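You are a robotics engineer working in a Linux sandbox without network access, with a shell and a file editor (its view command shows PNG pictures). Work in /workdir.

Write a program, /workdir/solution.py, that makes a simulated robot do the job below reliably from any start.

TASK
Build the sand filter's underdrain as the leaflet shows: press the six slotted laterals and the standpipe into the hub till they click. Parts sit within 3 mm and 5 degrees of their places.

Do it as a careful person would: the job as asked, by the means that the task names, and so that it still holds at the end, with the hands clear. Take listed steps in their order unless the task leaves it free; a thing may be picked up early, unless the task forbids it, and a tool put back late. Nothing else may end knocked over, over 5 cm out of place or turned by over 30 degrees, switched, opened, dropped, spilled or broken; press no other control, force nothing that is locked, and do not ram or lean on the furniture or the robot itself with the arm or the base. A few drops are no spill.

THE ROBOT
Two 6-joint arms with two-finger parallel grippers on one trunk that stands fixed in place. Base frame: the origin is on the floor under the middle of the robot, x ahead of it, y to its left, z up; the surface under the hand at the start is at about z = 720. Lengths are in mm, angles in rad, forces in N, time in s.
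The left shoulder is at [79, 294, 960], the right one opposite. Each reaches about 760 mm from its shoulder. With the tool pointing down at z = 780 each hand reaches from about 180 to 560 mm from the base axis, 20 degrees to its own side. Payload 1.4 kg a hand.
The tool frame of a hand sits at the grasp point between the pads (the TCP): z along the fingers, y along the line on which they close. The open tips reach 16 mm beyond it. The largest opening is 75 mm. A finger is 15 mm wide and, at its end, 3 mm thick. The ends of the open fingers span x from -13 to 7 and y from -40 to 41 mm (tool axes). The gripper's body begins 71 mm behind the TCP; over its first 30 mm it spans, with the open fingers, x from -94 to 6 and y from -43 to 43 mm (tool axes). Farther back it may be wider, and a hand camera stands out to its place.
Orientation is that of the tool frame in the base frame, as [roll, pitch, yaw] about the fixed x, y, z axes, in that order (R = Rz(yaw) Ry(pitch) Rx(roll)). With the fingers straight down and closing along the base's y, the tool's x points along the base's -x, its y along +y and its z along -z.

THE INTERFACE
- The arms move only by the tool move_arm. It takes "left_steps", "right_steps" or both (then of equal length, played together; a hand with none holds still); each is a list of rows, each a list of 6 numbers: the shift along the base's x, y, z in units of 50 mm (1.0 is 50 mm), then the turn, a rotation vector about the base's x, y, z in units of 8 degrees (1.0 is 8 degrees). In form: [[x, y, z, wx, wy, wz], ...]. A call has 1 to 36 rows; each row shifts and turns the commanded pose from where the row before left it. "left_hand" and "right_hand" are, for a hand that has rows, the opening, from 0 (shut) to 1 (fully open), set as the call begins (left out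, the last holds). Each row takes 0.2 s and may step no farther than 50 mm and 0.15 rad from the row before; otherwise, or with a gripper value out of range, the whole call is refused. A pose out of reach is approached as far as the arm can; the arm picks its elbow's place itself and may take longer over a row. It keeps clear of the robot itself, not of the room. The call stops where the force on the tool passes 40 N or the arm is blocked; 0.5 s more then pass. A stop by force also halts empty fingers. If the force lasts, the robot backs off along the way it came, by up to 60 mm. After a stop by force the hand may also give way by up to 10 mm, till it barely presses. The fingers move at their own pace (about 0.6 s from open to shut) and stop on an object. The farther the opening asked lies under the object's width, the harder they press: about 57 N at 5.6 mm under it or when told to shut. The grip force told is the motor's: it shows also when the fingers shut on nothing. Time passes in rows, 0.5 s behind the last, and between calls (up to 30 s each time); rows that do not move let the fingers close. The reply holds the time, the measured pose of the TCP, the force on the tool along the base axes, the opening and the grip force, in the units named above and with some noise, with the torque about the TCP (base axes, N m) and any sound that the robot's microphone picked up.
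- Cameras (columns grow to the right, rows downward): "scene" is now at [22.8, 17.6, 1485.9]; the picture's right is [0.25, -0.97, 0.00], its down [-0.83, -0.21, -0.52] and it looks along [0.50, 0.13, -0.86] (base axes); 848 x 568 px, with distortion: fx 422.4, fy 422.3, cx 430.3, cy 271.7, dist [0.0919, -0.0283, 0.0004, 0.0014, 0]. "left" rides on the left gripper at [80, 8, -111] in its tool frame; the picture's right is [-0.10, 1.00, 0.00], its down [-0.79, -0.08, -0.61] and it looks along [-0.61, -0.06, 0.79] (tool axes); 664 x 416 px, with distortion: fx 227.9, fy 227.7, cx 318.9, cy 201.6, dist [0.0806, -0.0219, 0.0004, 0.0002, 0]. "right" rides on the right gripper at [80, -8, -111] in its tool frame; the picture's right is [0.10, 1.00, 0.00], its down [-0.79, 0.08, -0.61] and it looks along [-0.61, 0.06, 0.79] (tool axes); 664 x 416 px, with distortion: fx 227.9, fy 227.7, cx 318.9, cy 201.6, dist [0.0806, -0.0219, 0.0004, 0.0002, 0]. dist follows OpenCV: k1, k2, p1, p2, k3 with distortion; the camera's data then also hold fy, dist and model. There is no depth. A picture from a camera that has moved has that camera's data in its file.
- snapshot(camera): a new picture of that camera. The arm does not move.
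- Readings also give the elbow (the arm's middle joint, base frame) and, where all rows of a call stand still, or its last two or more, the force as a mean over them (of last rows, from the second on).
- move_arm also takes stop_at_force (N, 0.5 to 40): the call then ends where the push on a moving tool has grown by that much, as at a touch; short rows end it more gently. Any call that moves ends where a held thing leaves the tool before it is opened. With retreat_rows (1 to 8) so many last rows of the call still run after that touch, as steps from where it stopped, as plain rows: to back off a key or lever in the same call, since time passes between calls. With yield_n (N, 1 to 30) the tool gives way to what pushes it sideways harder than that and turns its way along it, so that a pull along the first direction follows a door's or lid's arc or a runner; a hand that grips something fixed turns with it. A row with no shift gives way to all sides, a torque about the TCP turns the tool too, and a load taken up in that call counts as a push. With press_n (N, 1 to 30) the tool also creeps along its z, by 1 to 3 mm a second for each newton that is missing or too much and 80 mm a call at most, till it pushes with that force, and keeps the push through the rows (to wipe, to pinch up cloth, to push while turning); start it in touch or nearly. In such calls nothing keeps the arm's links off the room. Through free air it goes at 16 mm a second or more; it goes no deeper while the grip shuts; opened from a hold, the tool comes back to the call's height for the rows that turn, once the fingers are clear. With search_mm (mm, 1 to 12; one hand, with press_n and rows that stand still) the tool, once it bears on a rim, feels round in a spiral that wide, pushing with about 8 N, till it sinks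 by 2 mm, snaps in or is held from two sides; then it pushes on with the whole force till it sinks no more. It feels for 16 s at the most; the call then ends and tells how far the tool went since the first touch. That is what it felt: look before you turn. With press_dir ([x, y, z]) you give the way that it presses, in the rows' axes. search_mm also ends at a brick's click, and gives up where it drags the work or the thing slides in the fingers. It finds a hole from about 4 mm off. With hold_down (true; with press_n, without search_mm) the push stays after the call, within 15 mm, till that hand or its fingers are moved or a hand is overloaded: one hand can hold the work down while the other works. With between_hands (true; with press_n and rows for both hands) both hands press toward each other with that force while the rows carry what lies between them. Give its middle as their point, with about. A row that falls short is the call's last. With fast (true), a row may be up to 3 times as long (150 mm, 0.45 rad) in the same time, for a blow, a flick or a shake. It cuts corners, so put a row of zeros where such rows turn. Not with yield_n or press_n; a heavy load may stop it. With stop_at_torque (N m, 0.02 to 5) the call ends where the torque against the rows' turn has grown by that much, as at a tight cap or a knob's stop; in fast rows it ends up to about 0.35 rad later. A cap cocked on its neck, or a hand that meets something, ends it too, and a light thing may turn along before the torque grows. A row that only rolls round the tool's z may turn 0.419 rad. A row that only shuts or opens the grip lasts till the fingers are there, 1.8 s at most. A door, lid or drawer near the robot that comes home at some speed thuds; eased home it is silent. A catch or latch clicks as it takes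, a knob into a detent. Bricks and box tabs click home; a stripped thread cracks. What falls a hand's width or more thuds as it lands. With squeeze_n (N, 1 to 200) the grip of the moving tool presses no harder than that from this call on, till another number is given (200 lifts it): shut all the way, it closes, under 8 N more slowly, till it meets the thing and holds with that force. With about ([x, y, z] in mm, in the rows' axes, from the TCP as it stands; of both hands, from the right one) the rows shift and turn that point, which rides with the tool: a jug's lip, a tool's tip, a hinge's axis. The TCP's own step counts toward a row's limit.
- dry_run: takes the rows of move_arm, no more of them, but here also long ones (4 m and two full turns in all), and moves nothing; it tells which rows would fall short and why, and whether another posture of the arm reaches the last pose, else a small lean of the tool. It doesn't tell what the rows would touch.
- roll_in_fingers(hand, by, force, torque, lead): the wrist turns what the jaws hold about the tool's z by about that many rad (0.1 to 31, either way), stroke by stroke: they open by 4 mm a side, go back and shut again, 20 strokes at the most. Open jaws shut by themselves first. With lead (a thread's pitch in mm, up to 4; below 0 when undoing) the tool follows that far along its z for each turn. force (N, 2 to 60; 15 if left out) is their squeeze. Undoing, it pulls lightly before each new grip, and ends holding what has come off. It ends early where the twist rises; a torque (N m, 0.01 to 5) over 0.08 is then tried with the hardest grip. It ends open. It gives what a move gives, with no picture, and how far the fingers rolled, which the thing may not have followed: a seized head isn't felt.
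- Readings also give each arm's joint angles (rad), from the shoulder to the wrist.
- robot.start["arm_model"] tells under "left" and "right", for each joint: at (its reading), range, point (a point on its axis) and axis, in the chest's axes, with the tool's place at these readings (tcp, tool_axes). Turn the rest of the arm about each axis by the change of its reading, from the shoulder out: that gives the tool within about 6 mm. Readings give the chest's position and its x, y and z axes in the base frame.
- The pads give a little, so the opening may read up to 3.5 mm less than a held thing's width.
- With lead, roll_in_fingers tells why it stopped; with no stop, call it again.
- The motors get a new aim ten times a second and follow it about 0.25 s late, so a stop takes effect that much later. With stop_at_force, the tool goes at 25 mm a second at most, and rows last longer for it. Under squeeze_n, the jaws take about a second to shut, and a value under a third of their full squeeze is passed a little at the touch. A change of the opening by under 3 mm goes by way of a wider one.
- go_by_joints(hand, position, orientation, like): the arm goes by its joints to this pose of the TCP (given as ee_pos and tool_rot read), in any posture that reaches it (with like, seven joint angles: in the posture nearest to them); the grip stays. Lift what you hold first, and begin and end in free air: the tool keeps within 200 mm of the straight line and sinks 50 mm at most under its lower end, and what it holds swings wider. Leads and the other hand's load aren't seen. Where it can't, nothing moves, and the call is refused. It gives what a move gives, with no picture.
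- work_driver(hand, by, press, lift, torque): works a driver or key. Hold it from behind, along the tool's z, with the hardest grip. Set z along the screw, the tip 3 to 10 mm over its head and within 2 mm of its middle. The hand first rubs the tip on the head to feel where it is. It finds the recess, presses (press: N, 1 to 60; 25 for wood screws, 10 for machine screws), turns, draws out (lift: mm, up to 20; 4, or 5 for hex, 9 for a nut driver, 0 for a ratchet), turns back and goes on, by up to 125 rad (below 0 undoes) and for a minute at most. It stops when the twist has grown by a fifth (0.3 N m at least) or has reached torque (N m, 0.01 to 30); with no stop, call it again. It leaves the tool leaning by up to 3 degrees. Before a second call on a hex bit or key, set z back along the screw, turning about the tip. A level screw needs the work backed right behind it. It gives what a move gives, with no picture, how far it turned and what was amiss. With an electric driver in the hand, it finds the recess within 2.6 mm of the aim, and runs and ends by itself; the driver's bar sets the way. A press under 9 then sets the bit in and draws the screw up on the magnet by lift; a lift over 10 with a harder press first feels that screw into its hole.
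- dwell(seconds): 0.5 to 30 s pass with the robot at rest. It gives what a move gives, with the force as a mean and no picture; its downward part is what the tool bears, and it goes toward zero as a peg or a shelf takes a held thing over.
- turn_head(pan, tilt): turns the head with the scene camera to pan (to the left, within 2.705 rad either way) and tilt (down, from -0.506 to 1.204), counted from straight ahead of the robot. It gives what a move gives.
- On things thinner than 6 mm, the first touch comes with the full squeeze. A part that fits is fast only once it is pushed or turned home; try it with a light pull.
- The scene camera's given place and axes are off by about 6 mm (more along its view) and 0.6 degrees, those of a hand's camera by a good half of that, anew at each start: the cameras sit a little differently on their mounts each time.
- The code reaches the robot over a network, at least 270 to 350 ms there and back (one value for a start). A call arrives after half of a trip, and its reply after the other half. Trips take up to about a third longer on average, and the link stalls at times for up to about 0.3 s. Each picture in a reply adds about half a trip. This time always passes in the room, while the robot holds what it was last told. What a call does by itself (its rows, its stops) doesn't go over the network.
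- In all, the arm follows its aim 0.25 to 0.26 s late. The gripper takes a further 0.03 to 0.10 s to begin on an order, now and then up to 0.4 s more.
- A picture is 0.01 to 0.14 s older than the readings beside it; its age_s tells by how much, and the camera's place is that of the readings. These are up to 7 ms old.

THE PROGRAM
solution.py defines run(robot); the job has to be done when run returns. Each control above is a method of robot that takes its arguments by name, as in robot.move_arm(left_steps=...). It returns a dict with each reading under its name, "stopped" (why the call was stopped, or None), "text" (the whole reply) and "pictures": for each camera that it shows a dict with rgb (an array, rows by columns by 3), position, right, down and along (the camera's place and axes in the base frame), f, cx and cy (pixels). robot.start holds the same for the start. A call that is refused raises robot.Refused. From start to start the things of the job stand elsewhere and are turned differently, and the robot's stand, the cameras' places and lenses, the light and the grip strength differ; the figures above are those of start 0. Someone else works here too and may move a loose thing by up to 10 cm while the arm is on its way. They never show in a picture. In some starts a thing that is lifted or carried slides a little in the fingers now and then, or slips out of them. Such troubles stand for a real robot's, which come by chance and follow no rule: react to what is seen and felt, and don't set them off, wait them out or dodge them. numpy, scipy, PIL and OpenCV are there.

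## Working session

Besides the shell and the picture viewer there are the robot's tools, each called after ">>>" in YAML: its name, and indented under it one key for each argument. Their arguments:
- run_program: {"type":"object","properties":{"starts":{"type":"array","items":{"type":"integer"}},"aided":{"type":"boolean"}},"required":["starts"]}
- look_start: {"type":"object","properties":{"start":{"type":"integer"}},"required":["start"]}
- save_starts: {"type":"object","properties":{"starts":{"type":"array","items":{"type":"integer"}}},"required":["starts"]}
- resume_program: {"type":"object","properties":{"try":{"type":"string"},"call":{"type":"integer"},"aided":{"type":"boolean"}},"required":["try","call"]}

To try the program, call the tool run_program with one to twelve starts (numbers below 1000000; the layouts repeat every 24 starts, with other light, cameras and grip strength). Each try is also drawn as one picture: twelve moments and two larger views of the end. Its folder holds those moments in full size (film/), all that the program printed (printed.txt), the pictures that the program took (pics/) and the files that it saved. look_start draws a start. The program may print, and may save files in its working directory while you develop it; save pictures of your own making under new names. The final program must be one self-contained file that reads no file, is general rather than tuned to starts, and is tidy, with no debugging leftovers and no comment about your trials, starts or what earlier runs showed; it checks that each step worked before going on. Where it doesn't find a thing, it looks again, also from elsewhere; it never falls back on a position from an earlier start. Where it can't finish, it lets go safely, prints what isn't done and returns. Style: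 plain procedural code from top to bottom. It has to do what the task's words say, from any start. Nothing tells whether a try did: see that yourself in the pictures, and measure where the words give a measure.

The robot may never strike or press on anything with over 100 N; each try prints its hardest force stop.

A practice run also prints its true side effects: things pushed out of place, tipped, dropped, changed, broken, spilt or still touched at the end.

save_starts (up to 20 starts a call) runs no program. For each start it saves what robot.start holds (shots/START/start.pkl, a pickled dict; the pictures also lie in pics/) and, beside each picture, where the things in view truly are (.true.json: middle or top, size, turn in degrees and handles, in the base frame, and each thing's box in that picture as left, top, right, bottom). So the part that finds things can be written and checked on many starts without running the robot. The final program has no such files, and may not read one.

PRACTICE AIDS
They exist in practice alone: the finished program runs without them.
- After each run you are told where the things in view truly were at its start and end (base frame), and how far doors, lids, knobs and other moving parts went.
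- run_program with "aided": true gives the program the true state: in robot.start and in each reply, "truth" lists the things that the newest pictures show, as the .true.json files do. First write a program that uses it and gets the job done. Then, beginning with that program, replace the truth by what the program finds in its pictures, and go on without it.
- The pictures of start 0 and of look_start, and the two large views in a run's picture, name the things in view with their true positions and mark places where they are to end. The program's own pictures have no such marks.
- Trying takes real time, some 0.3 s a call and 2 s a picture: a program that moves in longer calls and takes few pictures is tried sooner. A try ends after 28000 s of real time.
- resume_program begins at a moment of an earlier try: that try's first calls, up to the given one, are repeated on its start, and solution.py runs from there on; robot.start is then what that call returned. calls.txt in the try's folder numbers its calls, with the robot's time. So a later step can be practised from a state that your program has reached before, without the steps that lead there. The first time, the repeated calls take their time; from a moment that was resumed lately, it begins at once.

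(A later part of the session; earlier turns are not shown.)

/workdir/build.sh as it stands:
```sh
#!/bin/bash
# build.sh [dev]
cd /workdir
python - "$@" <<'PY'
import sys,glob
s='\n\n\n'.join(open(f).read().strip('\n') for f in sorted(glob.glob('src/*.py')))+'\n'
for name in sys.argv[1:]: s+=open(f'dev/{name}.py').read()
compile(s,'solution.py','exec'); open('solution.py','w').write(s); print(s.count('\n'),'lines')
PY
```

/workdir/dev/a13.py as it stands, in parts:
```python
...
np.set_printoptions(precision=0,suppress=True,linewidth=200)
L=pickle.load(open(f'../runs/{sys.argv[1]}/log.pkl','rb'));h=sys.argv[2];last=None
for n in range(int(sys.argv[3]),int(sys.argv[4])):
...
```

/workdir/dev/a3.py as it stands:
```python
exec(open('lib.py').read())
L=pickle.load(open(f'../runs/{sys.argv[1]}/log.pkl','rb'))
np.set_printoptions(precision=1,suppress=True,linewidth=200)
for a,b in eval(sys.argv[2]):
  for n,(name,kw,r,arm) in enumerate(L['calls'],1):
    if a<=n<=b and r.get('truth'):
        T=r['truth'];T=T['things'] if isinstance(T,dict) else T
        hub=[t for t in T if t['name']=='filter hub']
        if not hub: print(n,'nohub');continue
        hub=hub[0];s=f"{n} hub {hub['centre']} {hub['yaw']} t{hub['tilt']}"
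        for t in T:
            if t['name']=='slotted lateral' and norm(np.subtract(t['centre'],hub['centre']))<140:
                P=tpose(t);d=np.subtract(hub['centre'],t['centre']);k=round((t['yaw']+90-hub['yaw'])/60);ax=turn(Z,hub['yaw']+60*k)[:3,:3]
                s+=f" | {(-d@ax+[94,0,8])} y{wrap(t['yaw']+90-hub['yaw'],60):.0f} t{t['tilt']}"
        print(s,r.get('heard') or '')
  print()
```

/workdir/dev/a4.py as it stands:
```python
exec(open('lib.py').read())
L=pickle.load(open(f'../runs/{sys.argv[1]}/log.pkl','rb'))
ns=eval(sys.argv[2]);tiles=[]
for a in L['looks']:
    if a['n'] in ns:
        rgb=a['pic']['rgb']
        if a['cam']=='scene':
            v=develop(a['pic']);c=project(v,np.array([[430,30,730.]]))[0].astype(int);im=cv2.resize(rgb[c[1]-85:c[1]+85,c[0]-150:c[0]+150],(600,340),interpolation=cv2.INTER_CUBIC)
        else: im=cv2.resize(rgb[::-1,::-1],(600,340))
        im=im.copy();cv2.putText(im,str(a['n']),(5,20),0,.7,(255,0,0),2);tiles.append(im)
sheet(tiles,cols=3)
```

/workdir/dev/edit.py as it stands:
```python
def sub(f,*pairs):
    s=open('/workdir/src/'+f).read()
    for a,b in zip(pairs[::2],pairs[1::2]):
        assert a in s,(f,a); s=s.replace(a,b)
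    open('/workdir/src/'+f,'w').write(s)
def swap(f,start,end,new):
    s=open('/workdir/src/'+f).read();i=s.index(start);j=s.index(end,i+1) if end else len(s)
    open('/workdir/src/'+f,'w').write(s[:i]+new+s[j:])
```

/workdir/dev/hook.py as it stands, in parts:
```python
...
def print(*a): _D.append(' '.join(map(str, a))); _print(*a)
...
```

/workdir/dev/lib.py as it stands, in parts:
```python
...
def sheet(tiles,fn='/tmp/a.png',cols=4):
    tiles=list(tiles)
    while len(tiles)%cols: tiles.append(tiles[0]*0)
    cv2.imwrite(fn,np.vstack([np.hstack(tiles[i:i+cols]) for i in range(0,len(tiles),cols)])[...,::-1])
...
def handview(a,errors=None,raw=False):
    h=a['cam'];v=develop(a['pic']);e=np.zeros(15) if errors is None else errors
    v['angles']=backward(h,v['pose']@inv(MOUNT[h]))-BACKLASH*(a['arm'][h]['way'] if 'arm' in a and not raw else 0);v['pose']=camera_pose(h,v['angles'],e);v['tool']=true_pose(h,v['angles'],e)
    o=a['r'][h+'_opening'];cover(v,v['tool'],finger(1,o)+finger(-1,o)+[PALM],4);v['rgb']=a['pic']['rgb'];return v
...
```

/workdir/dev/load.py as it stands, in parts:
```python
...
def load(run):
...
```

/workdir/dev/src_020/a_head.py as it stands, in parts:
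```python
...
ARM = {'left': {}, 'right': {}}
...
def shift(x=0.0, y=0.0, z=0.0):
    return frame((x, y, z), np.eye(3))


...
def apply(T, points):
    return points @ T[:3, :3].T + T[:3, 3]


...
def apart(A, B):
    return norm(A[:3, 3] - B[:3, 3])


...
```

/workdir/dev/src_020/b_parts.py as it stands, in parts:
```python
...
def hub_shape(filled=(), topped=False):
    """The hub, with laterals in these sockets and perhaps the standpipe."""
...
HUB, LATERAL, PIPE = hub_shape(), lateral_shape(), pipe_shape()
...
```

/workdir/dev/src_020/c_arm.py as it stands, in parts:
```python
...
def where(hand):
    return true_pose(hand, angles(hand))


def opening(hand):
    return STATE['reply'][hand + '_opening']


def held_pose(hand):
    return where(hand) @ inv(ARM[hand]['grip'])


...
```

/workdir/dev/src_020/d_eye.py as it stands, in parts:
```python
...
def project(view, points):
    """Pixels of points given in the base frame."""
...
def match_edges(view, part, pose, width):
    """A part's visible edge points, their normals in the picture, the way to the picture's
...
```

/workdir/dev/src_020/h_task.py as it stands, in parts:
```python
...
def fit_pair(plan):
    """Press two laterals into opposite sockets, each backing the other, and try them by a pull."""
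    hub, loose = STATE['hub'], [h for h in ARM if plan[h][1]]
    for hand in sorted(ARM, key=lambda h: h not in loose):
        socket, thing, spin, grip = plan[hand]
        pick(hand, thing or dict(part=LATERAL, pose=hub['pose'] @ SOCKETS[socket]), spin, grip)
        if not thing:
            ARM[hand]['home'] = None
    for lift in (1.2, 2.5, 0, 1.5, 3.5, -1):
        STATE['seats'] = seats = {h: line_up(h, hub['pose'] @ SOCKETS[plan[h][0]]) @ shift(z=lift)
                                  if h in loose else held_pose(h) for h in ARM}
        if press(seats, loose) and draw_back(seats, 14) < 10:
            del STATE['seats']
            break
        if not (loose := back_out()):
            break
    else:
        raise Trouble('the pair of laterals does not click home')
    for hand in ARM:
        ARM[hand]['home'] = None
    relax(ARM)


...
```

```bash
cd /workdir/dev; python a3.py 020_start12 "[(105,111),(204,209),(301,306),(324,330),(348,353),(371,376)]" | cut -c1-200; python a4.py 020_start12 "[93,94,95,96,97,100,101,102]"; sed -n '/^\[32[4-9]/p;/^\[34[89]/p;/^\[35[0-3]/p' ../runs/020_start12/detail.txt | cut -c1-100
```

```text
105 hub [395.0, 115.0, 749.0] -31.0 t0 | [-23.  -3.   1.] y1 t90 | [-25.   -0.1   1. ] y0 t90 
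106 hub [395.0, 115.0, 749.0] -31.0 t0 | [-22.  -1.   1.] y1 t90 | [-22.   1.   1.] y0 t90 
107 hub [395.0, 115.0, 749.0] -31.0 t0 | [-17.   -0.9   0. ] y1 t90 | [-18.  -1.   1.] y0 t90 
108 hub [395.0, 115.0, 749.0] -31.0 t0 | [-15.   -2.9  -2. ] y1 t89 | [-15.    0.1  -1. ] y0 t89 
109 hub [395.0, 112.0, 749.0] -29.0 t0 | [-16.   -1.1  -2. ] y-1 t89 | [-8.   2.8  1. ] y-2 t89 
110 hub [393.0, 109.0, 749.0] -30.0 t0 | [-15.  -2.  -2.] y0 t89 | [-1. -0.  1.] y-1 t89 
111 hub [393.0, 109.0, 749.0] -30.0 t0 | [-14.  -2.  -2.] y1 t89 | [-1.  1.  1.] y-1 t89 snap

204 hub [409.0, 36.0, 749.0] 30.0 t0 | [-26.   0.   0.] y0 t89 | [-0.5 -0.3  0. ] y0 t90 | [-0.5 -0.3  0. ] y0 t90 | [-27.   4.   0.] y0 t89 
205 hub [409.0, 36.0, 749.0] 30.0 t0 | [-22.   1.   0.] y0 t89 | [-0.5 -0.3  0. ] y0 t90 | [-0.5 -0.3  0. ] y0 t90 | [-23.   1.   0.] y-1 t89 
206 hub [409.0, 36.0, 749.0] 30.0 t0 | [-19.  -2.  -2.] y1 t89 | [-0.5 -0.3  0. ] y0 t90 | [-0.5 -0.3  0. ] y0 t90 | [-16.   3.   1.] y-1 t90 
207 hub [409.0, 36.0, 749.0] 30.0 t0 | [-16.  -5.  -2.] y1 t89 | [-0.5 -0.3  0. ] y0 t90 | [-0.5 -0.3  0. ] y0 t90 | [-15.   2.   0.] y-1 t90 
208 hub [409.0, 32.0, 749.0] 30.0 t0 | [-16.  -2.  -1.] y0 t89 | [-0.1  1.1  0. ] y0 t90 | [-0.5 -0.3  0. ] y0 t90 | [-6. -0.  0.] y0 t90 
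209 hub [409.0, 31.0, 749.0] 29.0 t0 | [-15.9  -3.9  -1. ] y2 t89 | [-0.2 -0.6  0. ] y0 t90 | [-0.2 -0.6  0. ] y0 t90 | [-1.  -0.7  0. ] y1 t90 

301 hub [411.0, 35.0, 749.0] 90.0 t0 | [-27.   0.   0.] y1 t90 | [-0.5 -0.3  0. ] y0 t90 | [-0.5  0.3  0. ] y0 t90 | [-1.  -0.6  0. ] y0 t90 | [-0.5 -0.3  0. ] y0 t90 | [-25.  -1.   1.] y0 t90 
302 hub [411.0, 35.0, 749.0] 90.0 t0 | [-24.  -3.  -1.] y1 t89 | [-0.5 -0.3  0. ] y0 t90 | [-0.5  0.3  0. ] y0 t90 | [-1.  -0.6  0. ] y0 t90 | [-0.5 -0.3  0. ] y0 t90 | [-19.  -0.   1.] y-1 t90 
303 hub [411.0, 35.0, 749.0] 90.0 t0 | [-17.  -3.   0.] y1 t89 | [-0.5 -0.3  0. ] y0 t90 | [-0.5  0.3  0. ] y0 t90 | [-1.  -0.6  0. ] y0 t90 | [-0.5 -0.3  0. ] y0 t90 | [-17.  -0.   0.] y0 t90 
304 hub [411.0, 35.0, 749.0] 90.0 t0 | [-16.  -3.  -2.] y1 t89 | [-0.5 -0.3  0. ] y0 t90 | [-0.5  0.3  0. ] y0 t90 | [-1.  -0.6  0. ] y0 t90 | [-0.5 -0.3  0. ] y0 t90 | [-13.  -0.   0.] y-1 t90 
305 hub [411.0, 35.0, 749.0] 90.0 t0 | [-16.  -2.  -2.] y1 t88 | [-0.5 -0.3  0. ] y0 t90 | [-0.5  0.3  0. ] y0 t90 | [-1.  -0.6  0. ] y0 t90 | [-0.5 -0.3  0. ] y0 t90 | [-12.   1.   0.] y-1 t89 
306 hub [408.0, 30.0, 749.0] 90.0 t0 | [-16.  -2.  -2.] y0 t88 | [-1.   0.6  0. ] y0 t90 | [-0.   1.2  0. ] y0 t90 | [-0.5  0.3  0. ] y0 t90 | [0.4 0.2 0. ] y0 t90 | [-1.  1.  1.] y0 t89 

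324 hub [410.0, 38.0, 749.0] 90.0 t0 | [-25.   0.   0.] y0 t89 | [-0.1  1.1  0. ] y0 t90 | [-0.   1.2  0. ] y0 t90 | [-0.   1.2  0. ] y0 t90 | [-1.   0.6  0. ] y0 t90 | [ 0. -0.  0.] y-1 t90 
325 hub [410.0, 38.0, 749.0] 90.0 t0 | [-24.   0.   0.] y0 t89 | [-0.1  1.1  0. ] y0 t90 | [-0.   1.2  0. ] y0 t90 | [-1.4  0.8  0. ] y0 t90 | [-1.   0.6  0. ] y0 t90 | [ 0. -0.  0.] y-1 t90 
326 hub [410.0, 38.0, 749.0] 90.0 t0 | [-15.   2.   0.] y0 t89 | [-0.1  1.1  0. ] y0 t90 | [-0.   1.2  0. ] y0 t90 | [-1.4  0.8  0. ] y0 t90 | [-1.   0.6  0. ] y0 t90 | [ 0. -0.  0.] y0 t90 
327 hub [411.0, 38.0, 749.0] 90.0 t0 | [-17.  -4.  -2.] y0 t89 | [-1.   0.6  0. ] y0 t90 | [-0.9  1.7  0. ] y0 t90 | [-0.5  0.3  0. ] y0 t90 | [-0.1  1.1  0. ] y0 t90 | [0. 1. 0.] y0 t90 
328 hub [411.0, 38.0, 749.0] 90.0 t0 | [-16.  -4.  -2.] y0 t88 | [-1.   0.6  0. ] y0 t90 | [-0.   1.2  0. ] y0 t90 | [-0.5  0.3  0. ] y0 t90 | [-0.1  1.1  0. ] y0 t90 | [0. 1. 0.] y0 t90 
329 hub [411.0, 38.0, 749.0] 89.0 t0 | [-15.9  -5.9  -2. ] y2 t88 | [-0.2 -0.6  0. ] y0 t90 | [-0.  -0.5  0. ] y0 t90 | [-0.5 -1.4  0. ] y0 t90 | [-0.2 -0.6  0. ] y0 t90 | [-0.  -0.6  0. ] y0 t90 
330 hub [411.0, 38.0, 749.0] 89.0 t0 | [-15.9  -4.9  -1. ] y1 t88 | [-0.2 -0.6  0. ] y0 t90 | [-0.  -0.5  0. ] y0 t90 | [-0.  -0.5  0. ] y0 t90 | [-0.2 -0.6  0. ] y0 t90 | [-0.  -0.6  0. ] y0 t90 

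348 hub [411.0, 37.0, 749.0] 89.0 t0 | [-25.   -2.1  -1. ] y1 t89 | [ 0.4 -1.4  0. ] y0 t90 | [-0.5 -1.4  0. ] y0 t90 | [-0.  -0.5  0. ] y0 t90 | [-0.2 -0.6  0. ] y0 t90 | [-1.  -0.7  1. ] y0 t90 
349 hub [411.0, 37.0, 749.0] 89.0 t0 | [-21.  -3.  -3.] y1 t89 | [-0.2 -0.6  0. ] y0 t90 | [-0.5 -1.4  0. ] y0 t90 | [-0.  -0.5  0. ] y0 t90 | [-0.2 -0.6  0. ] y0 t90 | [-1.  -0.7  1. ] y0 t90 
350 hub [411.0, 37.0, 749.0] 89.0 t0 | [-18.9  -4.   -3. ] y1 t89 | [-0.2 -0.6  0. ] y0 t90 | [-0.5 -1.4  0. ] y0 t90 | [-0.  -0.5  0. ] y0 t90 | [-0.2 -0.6  0. ] y0 t90 | [-1.  -0.7  1. ] y0 t90 
351 hub [411.0, 37.0, 749.0] 89.0 t0 | [-15.   -1.9  -2. ] y1 t89 | [-0.2 -0.6  0. ] y0 t90 | [-0.5 -1.4  0. ] y0 t90 | [-0.  -0.5  0. ] y0 t90 | [-0.2 -0.6  0. ] y0 t90 | [-0.  -0.6  1. ] y0 t90 
352 hub [411.0, 37.0, 749.0] 89.0 t0 | [-15.   -1.9  -2. ] y2 t89 | [-0.2 -0.6  0. ] y0 t90 | [-0.5 -1.4  0. ] y0 t90 | [-0.  -0.5  0. ] y0 t90 | [-0.2 -0.6  0. ] y0 t90 | [-0.  -0.6  1. ] y0 t90 
353 hub [411.0, 37.0, 749.0] 89.0 t0 | [-15.   -1.9  -2. ] y2 t89 | [-0.2 -0.6  0. ] y0 t90 | [-0.5 -1.4  0. ] y0 t90 | [-0.  -0.5  0. ] y0 t90 | [-0.2 -0.6  0. ] y0 t90 | [-0.  -0.6  1. ] y0 t90 

371 hub [411.0, 37.0, 749.0] 89.0 t0 | [-26.   -3.1  -1. ] y1 t89 | [-0.2 -0.6  0. ] y0 t90 | [-0.  -0.5  0. ] y0 t90 | [-0.  -0.5  0. ] y0 t90 | [-0.2 -0.6  1. ] y0 t90 | [-0.  -0.6  1. ] y0 t90 
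372 hub [411.0, 37.0, 749.0] 89.0 t0 | [-22.  -2.  -2.] y1 t89 | [-0.7  0.3  0. ] y0 t90 | [-0.  -0.5  0. ] y0 t90 | [-0.5 -1.4  0. ] y0 t90 | [-0.2 -0.6  1. ] y0 t90 | [-0.  -0.6  1. ] y0 t90 
373 hub [411.0, 38.0, 749.0] 89.0 t0 | [-15.9  -3.9  -2. ] y1 t89 | [-0.2 -0.6  0. ] y0 t90 | [-0.5 -1.4  0. ] y0 t90 | [-0.  -0.5  0. ] y0 t90 | [-0.7  0.3  1. ] y0 t90 | [-1.  -0.7  1. ] y0 t90 
374 hub [411.0, 38.0, 749.0] 89.0 t0 | [-13.    0.1   1. ] y1 t89 | [-0.2 -0.6  0. ] y0 t90 | [-0.  -0.5  0. ] y0 t90 | [-0.  -0.5  0. ] y0 t90 | [-0.7  0.3  1. ] y0 t90 | [-1.  -0.7  1. ] y0 t90 
375 hub [411.0, 38.0, 749.0] 89.0 t0 | [-12.   -0.9   0. ] y1 t89 | [-0.2 -0.6  0. ] y0 t90 | [-0.  -0.5  0. ] y0 t90 | [-0.  -0.5  0. ] y0 t90 | [-0.7  0.3  1. ] y0 t90 | [-1.  -0.7  1. ] y0 t90 
376 hub [411.0, 38.0, 749.0] 89.0 t0 | [-3.  -0.7  1. ] y0 t89 | [-0.2 -0.6  0. ] y0 t90 | [-0.  -0.5  0. ] y0 t90 | [-0.  -0.5  0. ] y0 t90 | [-0.7  0.3  1. ] y0 t90 | [-1.  -0.7  1. ] y0 t90 

[324   712]   creep left True [-0.5 -0.9  0.6]
[324   712]   line_up left q0.77 [ 0.   0.  -0.1 -0.   0.   0.2] bore [-3.5  0.2]
[324   712] press l [-27.2  -0.3  -0.5   0.1   0.1   0.1] F[-2.4 -4.2  0.3] r [ 0.  0. -0.  0.  0.  
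[325   714]      l [-25.8   0.1  -0.1   0.2   0.1   0.1] F[-2.2 -4.8  1.6] r [ 0.5  1.  -0.9  0.1  0
[326   715]      l [-16.8   1.8  -0.8   0.    0.1  -0.1] F[-2.6 -3.7  1. ] r [-0.2  0.4 -0.9  0.1  0
[327   717]      l [-18.6  -2.4  -2.9  -0.5   0.4  -0.1] F[ 0.1  3.5 -2.1] r [ 0.9  0.3 -0.3 -0.   0
[328   718]      l [-18.2  -3.1  -3.6  -0.6   0.8   0.3] F[-2.1  1.3 -3.1] r [ 0.8  0.5 -0.4  0.   0
[329   720]      l [-17.5  -3.   -3.5  -0.6   1.    0.3] F[-4.9 -1.8 -3.9] r [ 0.9  0.3 -0.3 -0.   0
[348   750]   creep left True [ 0.1 -0.7 -0.2]
[348   750]   line_up left q0.76 [-0.1  0.1  0.  -0.   0.1  0.1] bore [-3.8  0.2]
[348   750] press l [-27.4  -0.2   1.1   0.    0.1  -0.3] F[-2.8 -5.2  1.5] r [-0.  0.  0.  0. -0.  
[349   751]      l [-23.3  -1.6  -1.1  -0.4   0.3   0. ] F[-1.6 -2.9  0. ] r [-0.   0.1  0.1  0.   0
[350   753]      l [-21.3  -1.6  -0.8  -0.4   0.2   0. ] F[-1.9 -4.   0.9] r [-0.   0.1  0.1  0.   0
[351   754]      l [-17.5   0.3   0.    0.    0.2   0.1] F[-2.7 -3.7  2.5] r [ 0.3  0.4 -0.   0.   0
[352   756]      l [-16.6   0.4  -0.3  -0.1   0.5   0.5] F[-4.9 -4.1  2.3] r [-0.6  0.2 -0.9  0.1  0
[353   757]      l [-15.6   0.8   0.2  -0.    0.5   0.5] F[-7.5 -5.3  3.9] r [ 0.9  0.2  0.3 -0.  -0
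```

```bash
cd /workdir/dev; python - <<'E'
import sys; sys.path.insert(0,'/workdir/dev')
from edit import *
sub('h_task.py',"for lift in (1.2, 2.5, 0, 1.5, 3.5, -1):","for aside in ((0, 1.2), (0, 2.2), (1.8, 1.5), (-1.8, 1.5), (0, 0), (0, 3.5)):","@ shift(z=lift)","@ shift(0, *aside)")
E
cat > inject.py <<'E'

# ================= DEV: own drops, to practise the recovery
_rng = np.random.default_rng()
_I = {}
_send0, _travel0, _run1 = send, travel, run
def travel(hand, goal, width=None):
    held = ARM[hand]['held']
    if held and apart(where(hand), goal) > 60:
        name = held['part']['name']; _I[name] -= 1
        if _I[name] == 0: _I['now'] = name
    _travel0(hand, goal, width)
def send(aims, grips=None):
    name = _I.pop('now', None)
    if not name: return _send0(aims, grips)
    (h, a), = aims.items(); f = _rng.uniform(0.1, 0.85); k = max(1, int(f * len(a)))
    _send0({h: a[:k]}); T = held_pose(h)
    print(f'DROP {name} f{f:.2f} at {T[:3, 3].round()} p{np.degrees(np.arcsin(T[2, 0])):.0f}')
    _send0({h: (a[k:] + a[-1:] * 2)[:2]}, {h: opening(h) + 8})
    _send0({h: [ARM[h]['aim']] * 4}, {h: 0})
    _send0({h: a[k + 2:] + a[-1:]})
def run(robot):
    _I.update(hub=_rng.integers(1, 6), lateral=_rng.integers(1, 7), standpipe=1)
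    _run1(robot)
E
cd ..; ./build.sh hook inject
```

```text
1363 lines
```

>>> run_program:
  starts: [37,42,26,28,29,30,31,33]
  aided: true

```text
start 37: the program ran to its end; ended at 973 s after 342 calls; force stops 0; side effects: none; picture: runs/025_start37/film.png
truly, at the start (base frame, mm): filter hub middle [450.0, 33.0, 749.0], turned -156.0 degrees; slotted lateral middle [476.0, 491.0, 734.0], turned -92.0 degrees; slotted lateral middle [615.0, 456.0, 734.0], turned -78.0 degrees; slotted lateral middle [570.0, 376.0, 734.0], turned -74.0 degrees; slotted lateral middle [491.0, -63.0, 734.0], turned -86.0 degrees; slotted lateral middle [594.0, -121.0, 734.0], turned -87.0 degrees; slotted lateral middle [563.0, -243.0, 734.0], turned -94.0 degrees; standpipe middle [702.0, -156.0, 748.0], turned 1.0 degrees
truly, at the end (base frame, mm): filter hub middle [436.0, 32.0, 749.0], turned 88.0 degrees; slotted lateral middle [520.0, 77.0, 741.0], turned 118.0 degrees; slotted lateral middle [440.0, 127.0, 741.0], turned 178.0 degrees; slotted lateral middle [516.0, -18.0, 741.0], turned 58.0 degrees; slotted lateral middle [357.0, 83.0, 741.0], turned -122.0 degrees; slotted lateral middle [353.0, -12.0, 741.0], turned -62.0 degrees; slotted lateral middle [433.0, -62.0, 741.0], turned -2.0 degrees; standpipe middle [686.0, 49.0, 740.0], turned 46.0 degrees; hinge pin middle [433.0, 776.0, 730.0], turned -90.0 degrees
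Trouble: the lateral is not where it was
DROP lateral f0.20 at [435. -67. 756.] p-2
Trouble: the lateral slipped out of the right hand
DROP standpipe f0.71 at [512.   6. 859.] p-56
Trouble: the standpipe slipped out of the right hand
Trouble: there is no way to fit the standpipe
Trouble: there is no way to fit the standpipe
Trouble: there is no way to fit the standpipe
Trouble: there is no way to fit the standpipe
Trouble: there is no way to fit the standpipe
Trouble: there is no way to fit the standpipe
Trouble: there is no way to fit the standpipe
6 of the 6 laterals are in the hub, and the standpipe is not.

start 42: the program ran to its end; ended at 841 s after 359 calls; force stops 0; side effects: none; picture: runs/025_start42/film.png
truly, at the start (base frame, mm): filter hub middle [413.0, 71.0, 749.0], turned -126.0 degrees; slotted lateral middle [444.0, 453.0, 734.0], turned -97.0 degrees; slotted lateral middle [429.0, 377.0, 734.0], turned -101.0 degrees; slotted lateral middle [485.0, 230.0, 734.0], turned -95.0 degrees; slotted lateral middle [411.0, -75.0, 734.0], turned -100.0 degrees; slotted lateral middle [410.0, -177.0, 734.0], turned -102.0 degrees; slotted lateral middle [582.0, -204.0, 734.0], turned -100.0 degrees; standpipe middle [720.0, -188.0, 748.0], turned 6.0 degrees; leaflet middle [744.0, 153.0, 853.0], turned -97.0 degrees
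truly, at the end (base frame, mm): filter hub middle [400.0, 39.0, 749.0], turned -31.0 degrees; slotted lateral middle [401.0, 133.0, 741.0], turned 179.0 degrees; slotted lateral middle [319.0, 87.0, 741.0], turned -121.0 degrees; slotted lateral middle [317.0, -7.0, 741.0], turned -61.0 degrees; slotted lateral middle [482.0, 85.0, 741.0], turned 119.0 degrees; slotted lateral middle [481.0, -9.0, 741.0], turned 59.0 degrees; slotted lateral middle [399.0, -55.0, 741.0], turned -1.0 degrees; standpipe middle [400.0, 39.0, 859.0], turned -137.0 degrees; hinge pin middle [383.0, 726.0, 730.0], turned -90.0 degrees; hose cuff middle [485.0, 710.0, 748.0], turned -90.0 degrees
DROP lateral f0.29 at [451. 415. 754.] p-0
Trouble: the lateral slipped out of the left hand
DROP standpipe f0.81 at [454.  -7. 864.] p-74
Trouble: the standpipe slipped out of the right hand
6 of the 6 laterals are in the hub, and the standpipe is.

start 26: the program ran to its end; ended at 1227 s after 534 calls; force stops 0; side effects: none; picture: runs/025_start26/film.png
truly, at the start (base frame, mm): filter hub middle [420.0, 34.0, 749.0], turned 72.0 degrees; slotted lateral middle [451.0, 537.0, 734.0], turned -77.0 degrees; slotted lateral middle [603.0, 410.0, 734.0], turned -90.0 degrees; slotted lateral middle [414.0, 343.0, 734.0], turned -72.0 degrees; slotted lateral middle [586.0, -5.0, 734.0], turned -90.0 degrees; slotted lateral middle [473.0, -90.0, 734.0], turned -103.0 degrees; slotted lateral middle [439.0, -219.0, 734.0], turned -73.0 degrees; standpipe middle [659.0, -161.0, 748.0], turned 22.0 degrees
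truly, at the end (base frame, mm): filter hub middle [422.0, 82.0, 749.0], turned -30.0 degrees; slotted lateral middle [421.0, 177.0, 741.0], turned -180.0 degrees; slotted lateral middle [503.0, 130.0, 741.0], turned 120.0 degrees; slotted lateral middle [504.0, 36.0, 741.0], turned 60.0 degrees; slotted lateral middle [340.0, 35.0, 741.0], turned -60.0 degrees; slotted lateral middle [339.0, 129.0, 741.0], turned -120.0 degrees; slotted lateral middle [422.0, -12.0, 741.0], turned 0.0 degrees; standpipe middle [422.0, 82.0, 859.0], turned 121.0 degrees; hinge pin middle [383.0, 776.0, 730.0], turned -90.0 degrees
DROP lateral f0.62 at [499. 280. 755.] p-6
Trouble: the lateral slipped out of the left hand
DROP standpipe f0.82 at [467.  38. 889.] p-72
Trouble: the standpipe slipped out of the right hand
Trouble: the standpipe does not click home
Trouble: the standpipe does not show as it should over the hub
Trouble: the standpipe does not show as it should over the hub
6 of the 6 laterals are in the hub, and the standpipe is.

start 28: the program ran to its end; ended at 928 s after 393 calls; force stops 0; side effects: none; picture: runs/025_start28/film.png
truly, at the start (base frame, mm): filter hub middle [458.0, 189.0, 749.0], turned 104.0 degrees; slotted lateral middle [556.0, 476.0, 734.0], turned -101.0 degrees; slotted lateral middle [582.0, 368.0, 734.0], turned -85.0 degrees; slotted lateral middle [589.0, 249.0, 734.0], turned -114.0 degrees; slotted lateral middle [592.0, -43.0, 734.0], turned -107.0 degrees; slotted lateral middle [522.0, -182.0, 734.0], turned -110.0 degrees; slotted lateral middle [514.0, -270.0, 734.0], turned -91.0 degrees; standpipe middle [744.0, -179.0, 748.0], turned 19.0 degrees
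truly, at the end (base frame, mm): filter hub middle [441.0, 67.0, 749.0], turned -33.0 degrees; slotted lateral middle [445.0, 161.0, 741.0], turned 177.0 degrees; slotted lateral middle [525.0, 109.0, 741.0], turned 117.0 degrees; slotted lateral middle [520.0, 15.0, 741.0], turned 57.0 degrees; slotted lateral middle [361.0, 118.0, 741.0], turned -123.0 degrees; slotted lateral middle [357.0, 24.0, 741.0], turned -63.0 degrees; slotted lateral middle [436.0, -28.0, 741.0], turned -3.0 degrees; standpipe middle [441.0, 67.0, 859.0], turned -97.0 degrees; hinge pin middle [433.0, 726.0, 730.0], turned -90.0 degrees
DROP lateral f0.45 at [520. -54. 757.] p-8
Trouble: the lateral slipped out of the right hand
Trouble: the lateral is not where it was
DROP standpipe f0.40 at [ 645. -115.  758.] p-6
Trouble: the standpipe slipped out of the right hand
6 of the 6 laterals are in the hub, and the standpipe is.

start 29: the program ran to its end; ended at 902 s after 375 calls; force stops 0; side effects: none; picture: runs/025_start29/film.png
truly, at the start (base frame, mm): filter hub middle [431.0, 123.0, 749.0], turned 7.0 degrees; slotted lateral middle [558.0, 482.0, 734.0], turned -97.0 degrees; slotted lateral middle [538.0, 385.0, 734.0], turned -82.0 degrees; slotted lateral middle [355.0, 223.0, 734.0], turned -106.0 degrees; slotted lateral middle [362.0, 4.0, 734.0], turned -120.0 degrees; slotted lateral middle [492.0, -151.0, 734.0], turned -117.0 degrees; slotted lateral middle [386.0, -285.0, 734.0], turned -115.0 degrees; standpipe middle [615.0, -160.0, 748.0], turned -10.0 degrees; pipe rest middle [616.0, -161.0, 727.0], turned -100.0 degrees
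truly, at the end (base frame, mm): filter hub middle [394.0, 53.0, 749.0], turned 150.0 degrees; slotted lateral middle [313.0, 6.0, 741.0], turned -60.0 degrees; slotted lateral middle [394.0, 148.0, 741.0], turned -180.0 degrees; slotted lateral middle [312.0, 100.0, 741.0], turned -120.0 degrees; slotted lateral middle [476.0, 7.0, 741.0], turned 60.0 degrees; slotted lateral middle [476.0, 101.0, 741.0], turned 120.0 degrees; slotted lateral middle [395.0, -41.0, 741.0], turned 0.0 degrees; standpipe middle [394.0, 53.0, 859.0], turned 84.0 degrees; hinge pin middle [333.0, 726.0, 730.0], turned -90.0 degrees; hose cuff middle [435.0, 710.0, 748.0], turned -90.0 degrees
Trouble: the hub slipped out of the left hand
Trouble: the right hand does not get to see the hub
DROP lateral f0.36 at [ 473. -146.  754.] p-7
Trouble: the lateral slipped out of the right hand
DROP standpipe f0.28 at [ 583. -166.  761.] p-2
Trouble: the standpipe slipped out of the right hand
6 of the 6 laterals are in the hub, and the standpipe is.

start 30: the program ran to its end; ended at 1039 s after 446 calls; force stops 0; side effects: none; picture: runs/025_start30/film.png
truly, at the start (base frame, mm): filter hub middle [551.0, 118.0, 749.0], turned -4.0 degrees; slotted lateral middle [682.0, 424.0, 734.0], turned -67.0 degrees; slotted lateral middle [557.0, 317.0, 734.0], turned -87.0 degrees; slotted lateral middle [524.0, 244.0, 734.0], turned -75.0 degrees; slotted lateral middle [501.0, -123.0, 734.0], turned -62.0 degrees; slotted lateral middle [508.0, -221.0, 734.0], turned -74.0 degrees; slotted lateral middle [614.0, -313.0, 734.0], turned -113.0 degrees; standpipe middle [766.0, -239.0, 748.0], turned -11.0 degrees; hinge pin middle [433.0, 676.0, 730.0], turned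 -90.0 degrees; hose cuff middle [535.0, 660.0, 748.0], turned -90.0 degrees; vacuum head wheel middle [656.0, 600.0, 748.0], turned -90.0 degrees; vacuum head wheel middle [654.0, 660.0, 748.0], turned -90.0 degrees; wheel rest middle [655.0, 690.0, 725.0], turned -90.0 degrees; vacuum head wheel middle [656.0, 720.0, 748.0], turned -90.0 degrees
truly, at the end (base frame, mm): filter hub middle [490.0, 63.0, 749.0], turned -151.0 degrees; slotted lateral middle [492.0, 157.0, 741.0], turned 179.0 degrees; slotted lateral middle [573.0, 109.0, 741.0], turned 119.0 degrees; slotted lateral middle [570.0, 14.0, 741.0], turned 59.0 degrees; slotted lateral middle [409.0, 112.0, 741.0], turned -121.0 degrees; slotted lateral middle [407.0, 18.0, 741.0], turned -61.0 degrees; slotted lateral middle [488.0, -31.0, 741.0], turned -1.0 degrees; standpipe middle [490.0, 63.0, 859.0], turned 138.0 degrees; hinge pin middle [433.0, 676.0, 730.0], turned -90.0 degrees
Trouble: the lateral is not where it was
DROP lateral f0.46 at [532. 284. 756.] p-7
Trouble: the lateral slipped out of the left hand
Trouble: the right hand does not get to the socket
DROP standpipe f0.45 at [ 652. -232.  774.] p-17
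Trouble: the standpipe slipped out of the right hand
6 of the 6 laterals are in the hub, and the standpipe is.

start 31: the program ran to its end; ended at 857 s after 365 calls; force stops 0; side effects: none; picture: runs/025_start31/film.png
truly, at the start (base frame, mm): filter hub middle [423.0, 89.0, 749.0], turned 66.0 degrees; slotted lateral middle [523.0, 494.0, 734.0], turned -73.0 degrees; slotted lateral middle [397.0, 373.0, 734.0], turned -85.0 degrees; slotted lateral middle [439.0, 218.0, 734.0], turned -90.0 degrees; slotted lateral middle [442.0, -92.0, 734.0], turned -82.0 degrees; slotted lateral middle [401.0, -161.0, 734.0], turned -91.0 degrees; slotted lateral middle [545.0, -280.0, 734.0], turned -98.0 degrees; standpipe middle [638.0, -79.0, 748.0], turned 0.0 degrees; pipe rest middle [640.0, -80.0, 727.0], turned -90.0 degrees
truly, at the end (base frame, mm): filter hub middle [379.0, 33.0, 749.0], turned 151.0 degrees; slotted lateral middle [378.0, 127.0, 741.0], turned -179.0 degrees; slotted lateral middle [297.0, 79.0, 741.0], turned -119.0 degrees; slotted lateral middle [298.0, -15.0, 741.0], turned -59.0 degrees; slotted lateral middle [461.0, 81.0, 741.0], turned 121.0 degrees; slotted lateral middle [462.0, -14.0, 741.0], turned 61.0 degrees; slotted lateral middle [380.0, -62.0, 741.0], turned 1.0 degrees; standpipe middle [379.0, 33.0, 859.0], turned -11.0 degrees; hinge pin middle [383.0, 726.0, 730.0], turned -90.0 degrees; hose cuff middle [485.0, 710.0, 748.0], turned -90.0 degrees
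DROP lateral f0.53 at [484. 316. 755.] p-5
Trouble: the lateral slipped out of the left hand
DROP standpipe f0.45 at [553. -36. 779.] p-12
Trouble: the standpipe slipped out of the right hand
6 of the 6 laterals are in the hub, and the standpipe is.

start 33: the program ran to its end; ended at 897 s after 383 calls; force stops 0; side effects: none; picture: runs/025_start33/film.png
truly, at the start (base frame, mm): filter hub middle [479.0, 235.0, 749.0], turned 95.0 degrees; slotted lateral middle [470.0, 521.0, 734.0], turned -93.0 degrees; slotted lateral middle [343.0, 435.0, 734.0], turned -104.0 degrees; slotted lateral middle [515.0, 368.0, 734.0], turned -115.0 degrees; slotted lateral middle [493.0, 41.0, 734.0], turned -58.0 degrees; slotted lateral middle [395.0, -84.0, 734.0], turned -55.0 degrees; slotted lateral middle [353.0, -190.0, 734.0], turned -104.0 degrees; standpipe middle [561.0, -139.0, 748.0], turned -23.0 degrees; pipe rest middle [562.0, -140.0, 727.0], turned -113.0 degrees
truly, at the end (base frame, mm): filter hub middle [394.0, 36.0, 749.0], turned -31.0 degrees; slotted lateral middle [395.0, 131.0, 741.0], turned 179.0 degrees; slotted lateral middle [476.0, 82.0, 741.0], turned 119.0 degrees; slotted lateral middle [475.0, -12.0, 741.0], turned 59.0 degrees; slotted lateral middle [313.0, 84.0, 741.0], turned -121.0 degrees; slotted lateral middle [312.0, -10.0, 741.0], turned -61.0 degrees; slotted lateral middle [393.0, -58.0, 741.0], turned -1.0 degrees; standpipe middle [394.0, 36.0, 859.0], turned 33.0 degrees; hinge pin middle [283.0, 776.0, 730.0], turned -90.0 degrees; hose cuff middle [385.0, 760.0, 748.0], turned -90.0 degrees
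DROP lateral f0.43 at [439.   3. 775.] p-2
Trouble: the lateral slipped out of the right hand
Trouble: the lateral is not where it was
DROP standpipe f0.84 at [413.   4. 883.] p-73
Trouble: the standpipe slipped out of the right hand
6 of the 6 laterals are in the hub, and the standpipe is.
```

```bash
cd /workdir/dev; python rep.py 025 | sed 's/{there is no way to fit the standpipe@[0-9]*}/{noway}/g;s/STOPPED stopped in row \([0-9]*\) (\(.\)[a-z]* hand): the held thing left the tool; the commanded pose is now the measured one/LEFT(\1\2)/g;s/S[0-9] //g;s/<T2 [-0-9.]*>/++/g;s/l:lat r:lat/P/g' | cut -c1-600; sed -n '/DROP standpipe/,$p' ../runs/025_start26/detail.txt | grep -v '^\[[0-9 ]*\]      ' | cut -c1-210
```

```text
025_start26 cal cal P ++ l:hub put P {DROP lateral f0.62 at [499. 280. 755.] p-6} {the lateral slipped out of the left hand@142} put P ++ l:hub put P ++ r:sta {DROP standpipe f0.82 at [467.  38. 889.] p-72} {the standpipe slipped out of the right hand@296} r:sta <F0 19.6> <F0 16.9> <F0 17.0> <F0 16.7> <F0 17.9> {the standpipe does not click home@414} put l:hub put r:sta {the standpipe does not show as it should over the hub@458} put r:sta {the standpipe does not show as it should over the hub@484} put r:sta <T1 2.6> S6T OK
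025_start28 cal l:hub put cal P {DROP lateral f0.45 at [520. -54. 757.] p-8} {the lateral slipped out of the right hand@99} put P ++ l:hub put P ++ l:hub put P {the lateral is not where it was@275} put P ++ r:sta {DROP standpipe f0.40 at [ 645. -115.  758.] p-6} {the standpipe slipped out of the right hand@354} r:sta <T1 1.4> S6T OK
025_start29 cal l:hub put LEFT(11l)@40 {the hub slipped out of the left hand@40} cal {the right hand does not get to see the hub@49} cal P {DROP lateral f0.36 at [ 473. -146.  754.] p-7} {the lateral slipped out of the right hand@112} put P ++ l:hub put P ++ l:hub put P ++ r:sta {DROP standpipe f0.28 at [ 583. -166.  761.] p-2} {the standpipe slipped out of the right hand@334} r:sta <T1 3.2> S6T OK
025_start30 cal l:hub put cal P {the lateral is not where it was@81} put P ++ l:hub put P {DROP lateral f0.46 at [532. 284. 756.] p-7} {the lateral slipped out of the left hand@190} put P ++ l:hub put P {the right hand does not get to the socket@321} put put P ++ r:sta {DROP standpipe f0.45 at [ 652. -232.  774.] p-17} {the standpipe slipped out of the right hand@405} r:sta <T1 1.1> S6T OK
025_start31 cal cal l:hub put P ++ l:hub put P ++ l:hub put P {DROP lateral f0.53 at [484. 316. 755.] p-5} {the lateral slipped out of the left hand@245} put P ++ r:sta {DROP standpipe f0.45 at [553. -36. 779.] p-12} {the standpipe slipped out of the right hand@324} r:sta <T1 2.7> S6T OK
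025_start33 cal l:hub put cal P {DROP lateral f0.43 at [439.   3. 775.] p-2} {the lateral slipped out of the right hand@101} put l:lat {the lateral is not where it was@115} P ++ l:hub put P ++ l:hub put P ++ r:sta {DROP standpipe f0.84 at [413.   4. 883.] p-73} HEARD THUD@336 {the standpipe slipped out of the right hand@336} r:sta <T1 2.8> S6T OK
025_start37 cal cal P {the lateral is not where it was@57} put P {DROP lateral f0.20 at [435. -67. 756.] p-2} {the lateral slipped out of the right hand@102} put P ++ l:hub put P ++ l:hub put P ++ r:sta {DROP standpipe f0.71 at [512.   6. 859.] p-56} {the standpipe slipped out of the right hand@331} {noway} {noway} {noway} {noway} {noway} {noway} {noway} {6 of the 6 laterals are in the hub, and the standpipe is not.}
025_start42 cal cal P <F1 17.3> back_out ['right'] q0.71@102 <T1 -0.5> l:hub put P ++ l:hub put P {DROP lateral f0.29 at [451. 415. 754.] p-0} {the lateral slipped out of the left hand@245} put P ++ r:sta {DROP standpipe f0.81 at [454.  -7. 864.] p-74} {the standpipe slipped out of the right hand@322} r:sta <T1 3.3> S6T OK
DROP standpipe f0.82 at [467.  38. 889.] p-72
Trouble: the standpipe slipped out of the right hand
[301   684] survey 5.1s (0, 1, 2, 3, 4, 5) False 2 hub [417.   44.3 720. ] h30 p0.0 err [7.  6.3 0. ] yaw 0.4 ttilt 0 q0.79
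[301   684] fit_pipe right 0 260
[301   684] pick right standpipe [602.2 -42.2 740. ] h60 p0.0 spin 0 grip [-90.    0.    6.9]
[304   697]   sight standpipe q0.88 moved [ 4.1 -5.   0.8] err [6.3 3.7 0.8] yaw -0.4 ttilt 90
[307   701]   sight standpipe q0.87 moved [-0.7  0.3 -0.6] err [5.5 4.  0.2] yaw -0.4 ttilt 90
[311   707]   creep right True [ 1.   0.3 -0.4]
[312   709]   opening 39.0
[320   733]   sight hub q0.51 moved [4.1 2.7 0.6] err [11.1  9.   0.6] yaw -0.0 ttilt 0
[320   733]   sight_pipe hub err [ 7.3  3.9 -2.4] yaw 0.2 ttilt 0 pipe err [ 5.5  1.5 -1.6] yaw 57.0 ttilt 2 rel [-3.9 -7.9 77.8] axis [  0.6  -2.  -57.3] q [np.float64(0.64), np.float64(0.51), np.float64(0.43)
[322   740]   creep right True [-0.6  1.9  2.1]
[322   740] press r [-35.2   0.2  -2.1  -0.    0.1  -0.1] F[-2.3  1.6 -0.4]
[332   754]   pressed False 0 depth 19.6
[333   757]   draw_back 35 -> 27.6
[340   772]   sight hub q0.52 moved [4.4 2.8 0.5] err [11.4  9.1  0.5] yaw 0.0 ttilt 0
[340   772]   sight_pipe hub err [ 6.2  9.8 -1.1] yaw 0.3 ttilt 0 pipe err [ 5.5  1.4 -3.5] yaw 41.3 ttilt 1 rel [-3.7 -8.1 78.6] axis [  0.   -1.  -57.3] q [np.float64(0.56), np.float64(0.52), np.float64(0.39)
[342   779]   creep right True [ 2.6 -0.7  1.1]
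[342   779] press r [-34.    5.4   4.5   0.3  -0.9   0.8] F[-1.8  1.5  1. ]
[352   793]   pressed False 0 depth 16.9
[353   796]   draw_back 35 -> 26.3
[360   810]   sight hub q0.54 moved [4.2 2.9 0.6] err [11.2  9.3  0.6] yaw 0.1 ttilt 0
[360   810]   sight_pipe hub err [ 6.1 10.3 -1. ] yaw 0.4 ttilt 0 pipe err [ 6.   1.4 -3.7] yaw 60.8 ttilt 1 rel [-0.7 -5.1 82.3] axis [  0.3  -0.7 -57.3] q [np.float64(0.53), np.float64(0.54), np.float64(0.38)
[362   818]   creep right True [ 0.7 -1.   2.3]
[362   818] press r [-35.2   4.5   3.7   0.1  -0.8   1.1] F[-1.4  1.1  1. ]
[372   832]   pressed False 0 depth 17.0
[373   835]   draw_back 35 -> 26.5
[380   850]   sight hub q0.53 moved [4.1 3.2 0.4] err [11.1  9.5  0.4] yaw 0.1 ttilt 0
[380   850]   sight_pipe hub err [ 6.2 10.7 -1.1] yaw 0.4 ttilt 0 pipe err [ 6.1  3.7 -3.5] yaw 48.2 ttilt 2 rel [-4.5 -4.7 80.7] axis [  0.3  -2.7 -57.2] q [np.float64(0.53), np.float64(0.53), np.float64(0.39)
[382   857]   creep right True [ 0.5 -0.9 -1.4]
[382   857] press r [-31.6   1.5   3.5   0.   -0.7   0.3] F[-0.6  1.2 -0.3]
[392   871]   pressed False 0 depth 16.7
[393   874]   draw_back 35 -> 27.3
[400   888]   sight hub q0.53 moved [3.9 3.3 0.6] err [11.   9.6  0.6] yaw 0.2 ttilt 0
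[400   888]   sight_pipe hub err [ 6.  10.8 -1.1] yaw 0.4 ttilt 0 pipe err [ 5.3  3.7 -4.3] yaw 53.4 ttilt 0 rel [-3.2 -4.2 82.9] axis [  0.3  -1.2 -57.3] q [np.float64(0.5), np.float64(0.53), np.float64(0.38)]
[403   897]   creep right True [-0.4  0.4 -1.6]
[403   897] press r [-31.4   0.1   0.1   0.   -0.2   0. ] F[-1.  -2.1 -1.7]
[413   911]   pressed False 0 depth 17.9
[414   914]   draw_back 35 -> 27.9
Trouble: the standpipe does not click home
[414   914] put_down right [ 560.  -124.6  746.3] h-120 p-30.5
[426   948] survey 5.3s (0, 1, 2, 3, 4, 5) False 2 hub [417.2  45.1 720. ] h30 p0.0 err [7.2 6.1 0. ] yaw 0.5 ttilt 0 q0.77
[426   948] pick left hub [417.2  45.1 720. ] h30 p0.0 spin 0 grip [ 0.   0.  58.5]
[429   962]   sight hub q0.73 moved [-0.1 -1.8  3.4] err [7.1 4.3 3.4] yaw 0.1 ttilt 0
[432   966]   sight hub q0.68 moved [-0.9 -0.1 -0.2] err [6.2 4.2 3.2] yaw 0.2 ttilt 0
[436   973]   creep left True [-0.  -0.3  1.5]
[437   976]   opening 46.2
[437   976] put_down left [420.   90.  778.5] h-150 p-15.0
[445   992] survey 5.4s (0, 1, 2, 3, 4, 5) False 2 hub [428.3  89.  720. ] h31 p0.0 err [7.3 7.  0. ] yaw -0.0 ttilt 0 q0.81
[445   992] fit_pipe right 0 130
[445   992] pick right standpipe [605.3 -45.3 740. ] h60 p0.0 spin 0 grip [-91.7   0.    5.7]
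[448  1006]   sight standpipe q0.85 moved [ 3.2 -5.8 -0. ] err [ 4.4  2.9 -0. ] yaw -0.4 ttilt 90
[451  1010]   sight standpipe q0.81 moved [ 0.3  0.8 -0.6] err [ 4.8  3.7 -0.7] yaw -0.4 ttilt 90
[457  1019]   creep right True [0.2 0.5 0. ]
[458  1021]   opening 38.2
Trouble: the standpipe does not show as it should over the hub
[462  1036] put_down right [ 562.4 -129.4  744.6] h-120 p-45.3
[473  1068] survey 4.9s (0, 1, 2, 3, 4, 5) False 2 hub [428.4  89.  720. ] h31 p0.0 err [7.4 7.  0. ] yaw 0.9 ttilt 0 q0.80
[473  1068] fit_pipe right 10 130
[473  1068] pick right standpipe [606.  -44.9 740. ] h60 p0.0 spin 10 grip [-91.7   0.    5.7]
[476  1082]   sight standpipe q0.85 moved [ 4.2 -5.6 -1.2] err [ 5.1  2.5 -0.2] yaw -0.5 ttilt 90
[479  1085]   sight standpipe q0.80 moved [-0.3  0.2 -0.1] err [ 4.8  2.8 -0.3] yaw -0.5 ttilt 90
[483  1092]   creep right True [-2.   0.6 -0.7]
[484  1094]   opening 39.0
Trouble: the standpipe does not show as it should over the hub
[489  1110] put_down right [ 564.1 -129.7  744. ] h-130 p-44.4
[499  1141] survey 5.4s (0, 1, 2, 3, 4, 5) False 2 hub [428.4  89.  720. ] h31 p0.0 err [7.4 7.  0. ] yaw 0.9 ttilt 0 q0.80
[499  1141] fit_pipe right -10 260
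[499  1141] pick right standpipe [606.7 -41.2 740. ] h61 p0.0 spin -10 grip [-90.    0.    6.9]
[502  1155]   sight standpipe q0.86 moved [ 4.5 -4.7 -0.2] err [5.2 3.1 0.8] yaw 0.1 ttilt 90
[505  1159]   sight standpipe q0.89 moved [-0.4  0.  -0.4] err [4.8 3.1 0.3] yaw 0.1 ttilt 90
[509  1165]   creep right True [-0.4  0.1  0.3]
[510  1167]   opening 38.9
[519  1191]   sight hub q0.55 moved [-3.2  4.2 -0.6] err [ 4.2 11.2 -0.6] yaw 0.6 ttilt 0
[519  1191]   sight_pipe hub err [ 7.3  7.1 -2.6] yaw 0.4 ttilt 0 pipe err [ 5.5  4.  -2.6] yaw 109.8 ttilt 2 rel [-1.8 -0.7 77. ] axis [  1.2  -1.  -57.3] q [np.float64(0.55), np.float64(0.55), np.float64(0.45
[521  1197]   creep right True [ 1.1 -0.9 -1.4]
[521  1197] press r [-31.6  -0.9   1.6   0.2  -0.1  -0.5] F[-0.9 -0.2 -0.6]
[528  1206]    heard snap
[529  1208]   pressed True 1 depth 2.6
[534  1226] survey 4.5s (0, 1, 2, 3, 4, 5) True 1 hub [428.5  89.2 720. ] h31 p0.0 err [6.5 7.2 0. ] yaw 0.9 ttilt 0 q0.75
6 of the 6 laterals are in the hub, and the standpipe is.
[534  1226] END
```

```bash
cd /workdir/dev; cat > r8.py <<'E'
exec(open('lib.py').read())
L=pickle.load(open(f'../runs/{sys.argv[1]}/log.pkl','rb'));tiles=[]
for a,b in eval(sys.argv[2]):
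    looks=[l for l in L['looks'] if a<=l['n']<=b and l['cam']!='scene'];fits=[f for f in L['fits'] if a<=f[0]<=b]
    pipe=[f for f in fits if f[1]=='standpipe'];hub=[f for f in fits if f[1]=='hub']
    for l in looks:
        v=handview(l,l['arm'][l['cam']]['errors']);items=[(PIPE,pipe[-1][3])]*bool(pipe)+([(hub_shape(hub[-1][2]),hub[-1][3])] if hub else [])
        im=l['pic']['rgb'].copy();im=(255*(im/255.)**.7).astype('uint8');im=cv2.resize(im,None,fx=2,fy=2,interpolation=cv2.INTER_CUBIC)
        for part,pose in items:
            shows,P,*_=match_edges(v,part,pose,1.5)
            for p in project(v,apply(pose,P))[shows]: cv2.circle(im,tuple(int(round(2*x+.5)) for x in p),1,(255,0,0),-1)
        im=np.ascontiguousarray(cv2.resize(im[::-1,::-1],(797,500),interpolation=cv2.INTER_AREA));cv2.putText(im,str(l['n']),(5,20),0,.7,(0,0,255),2);tiles.append(im)
sheet(tiles,cols=2)
E
python r8.py 025_start26 "[(313,320),(334,340),(459,462)]"
```

```text
(no output)
```

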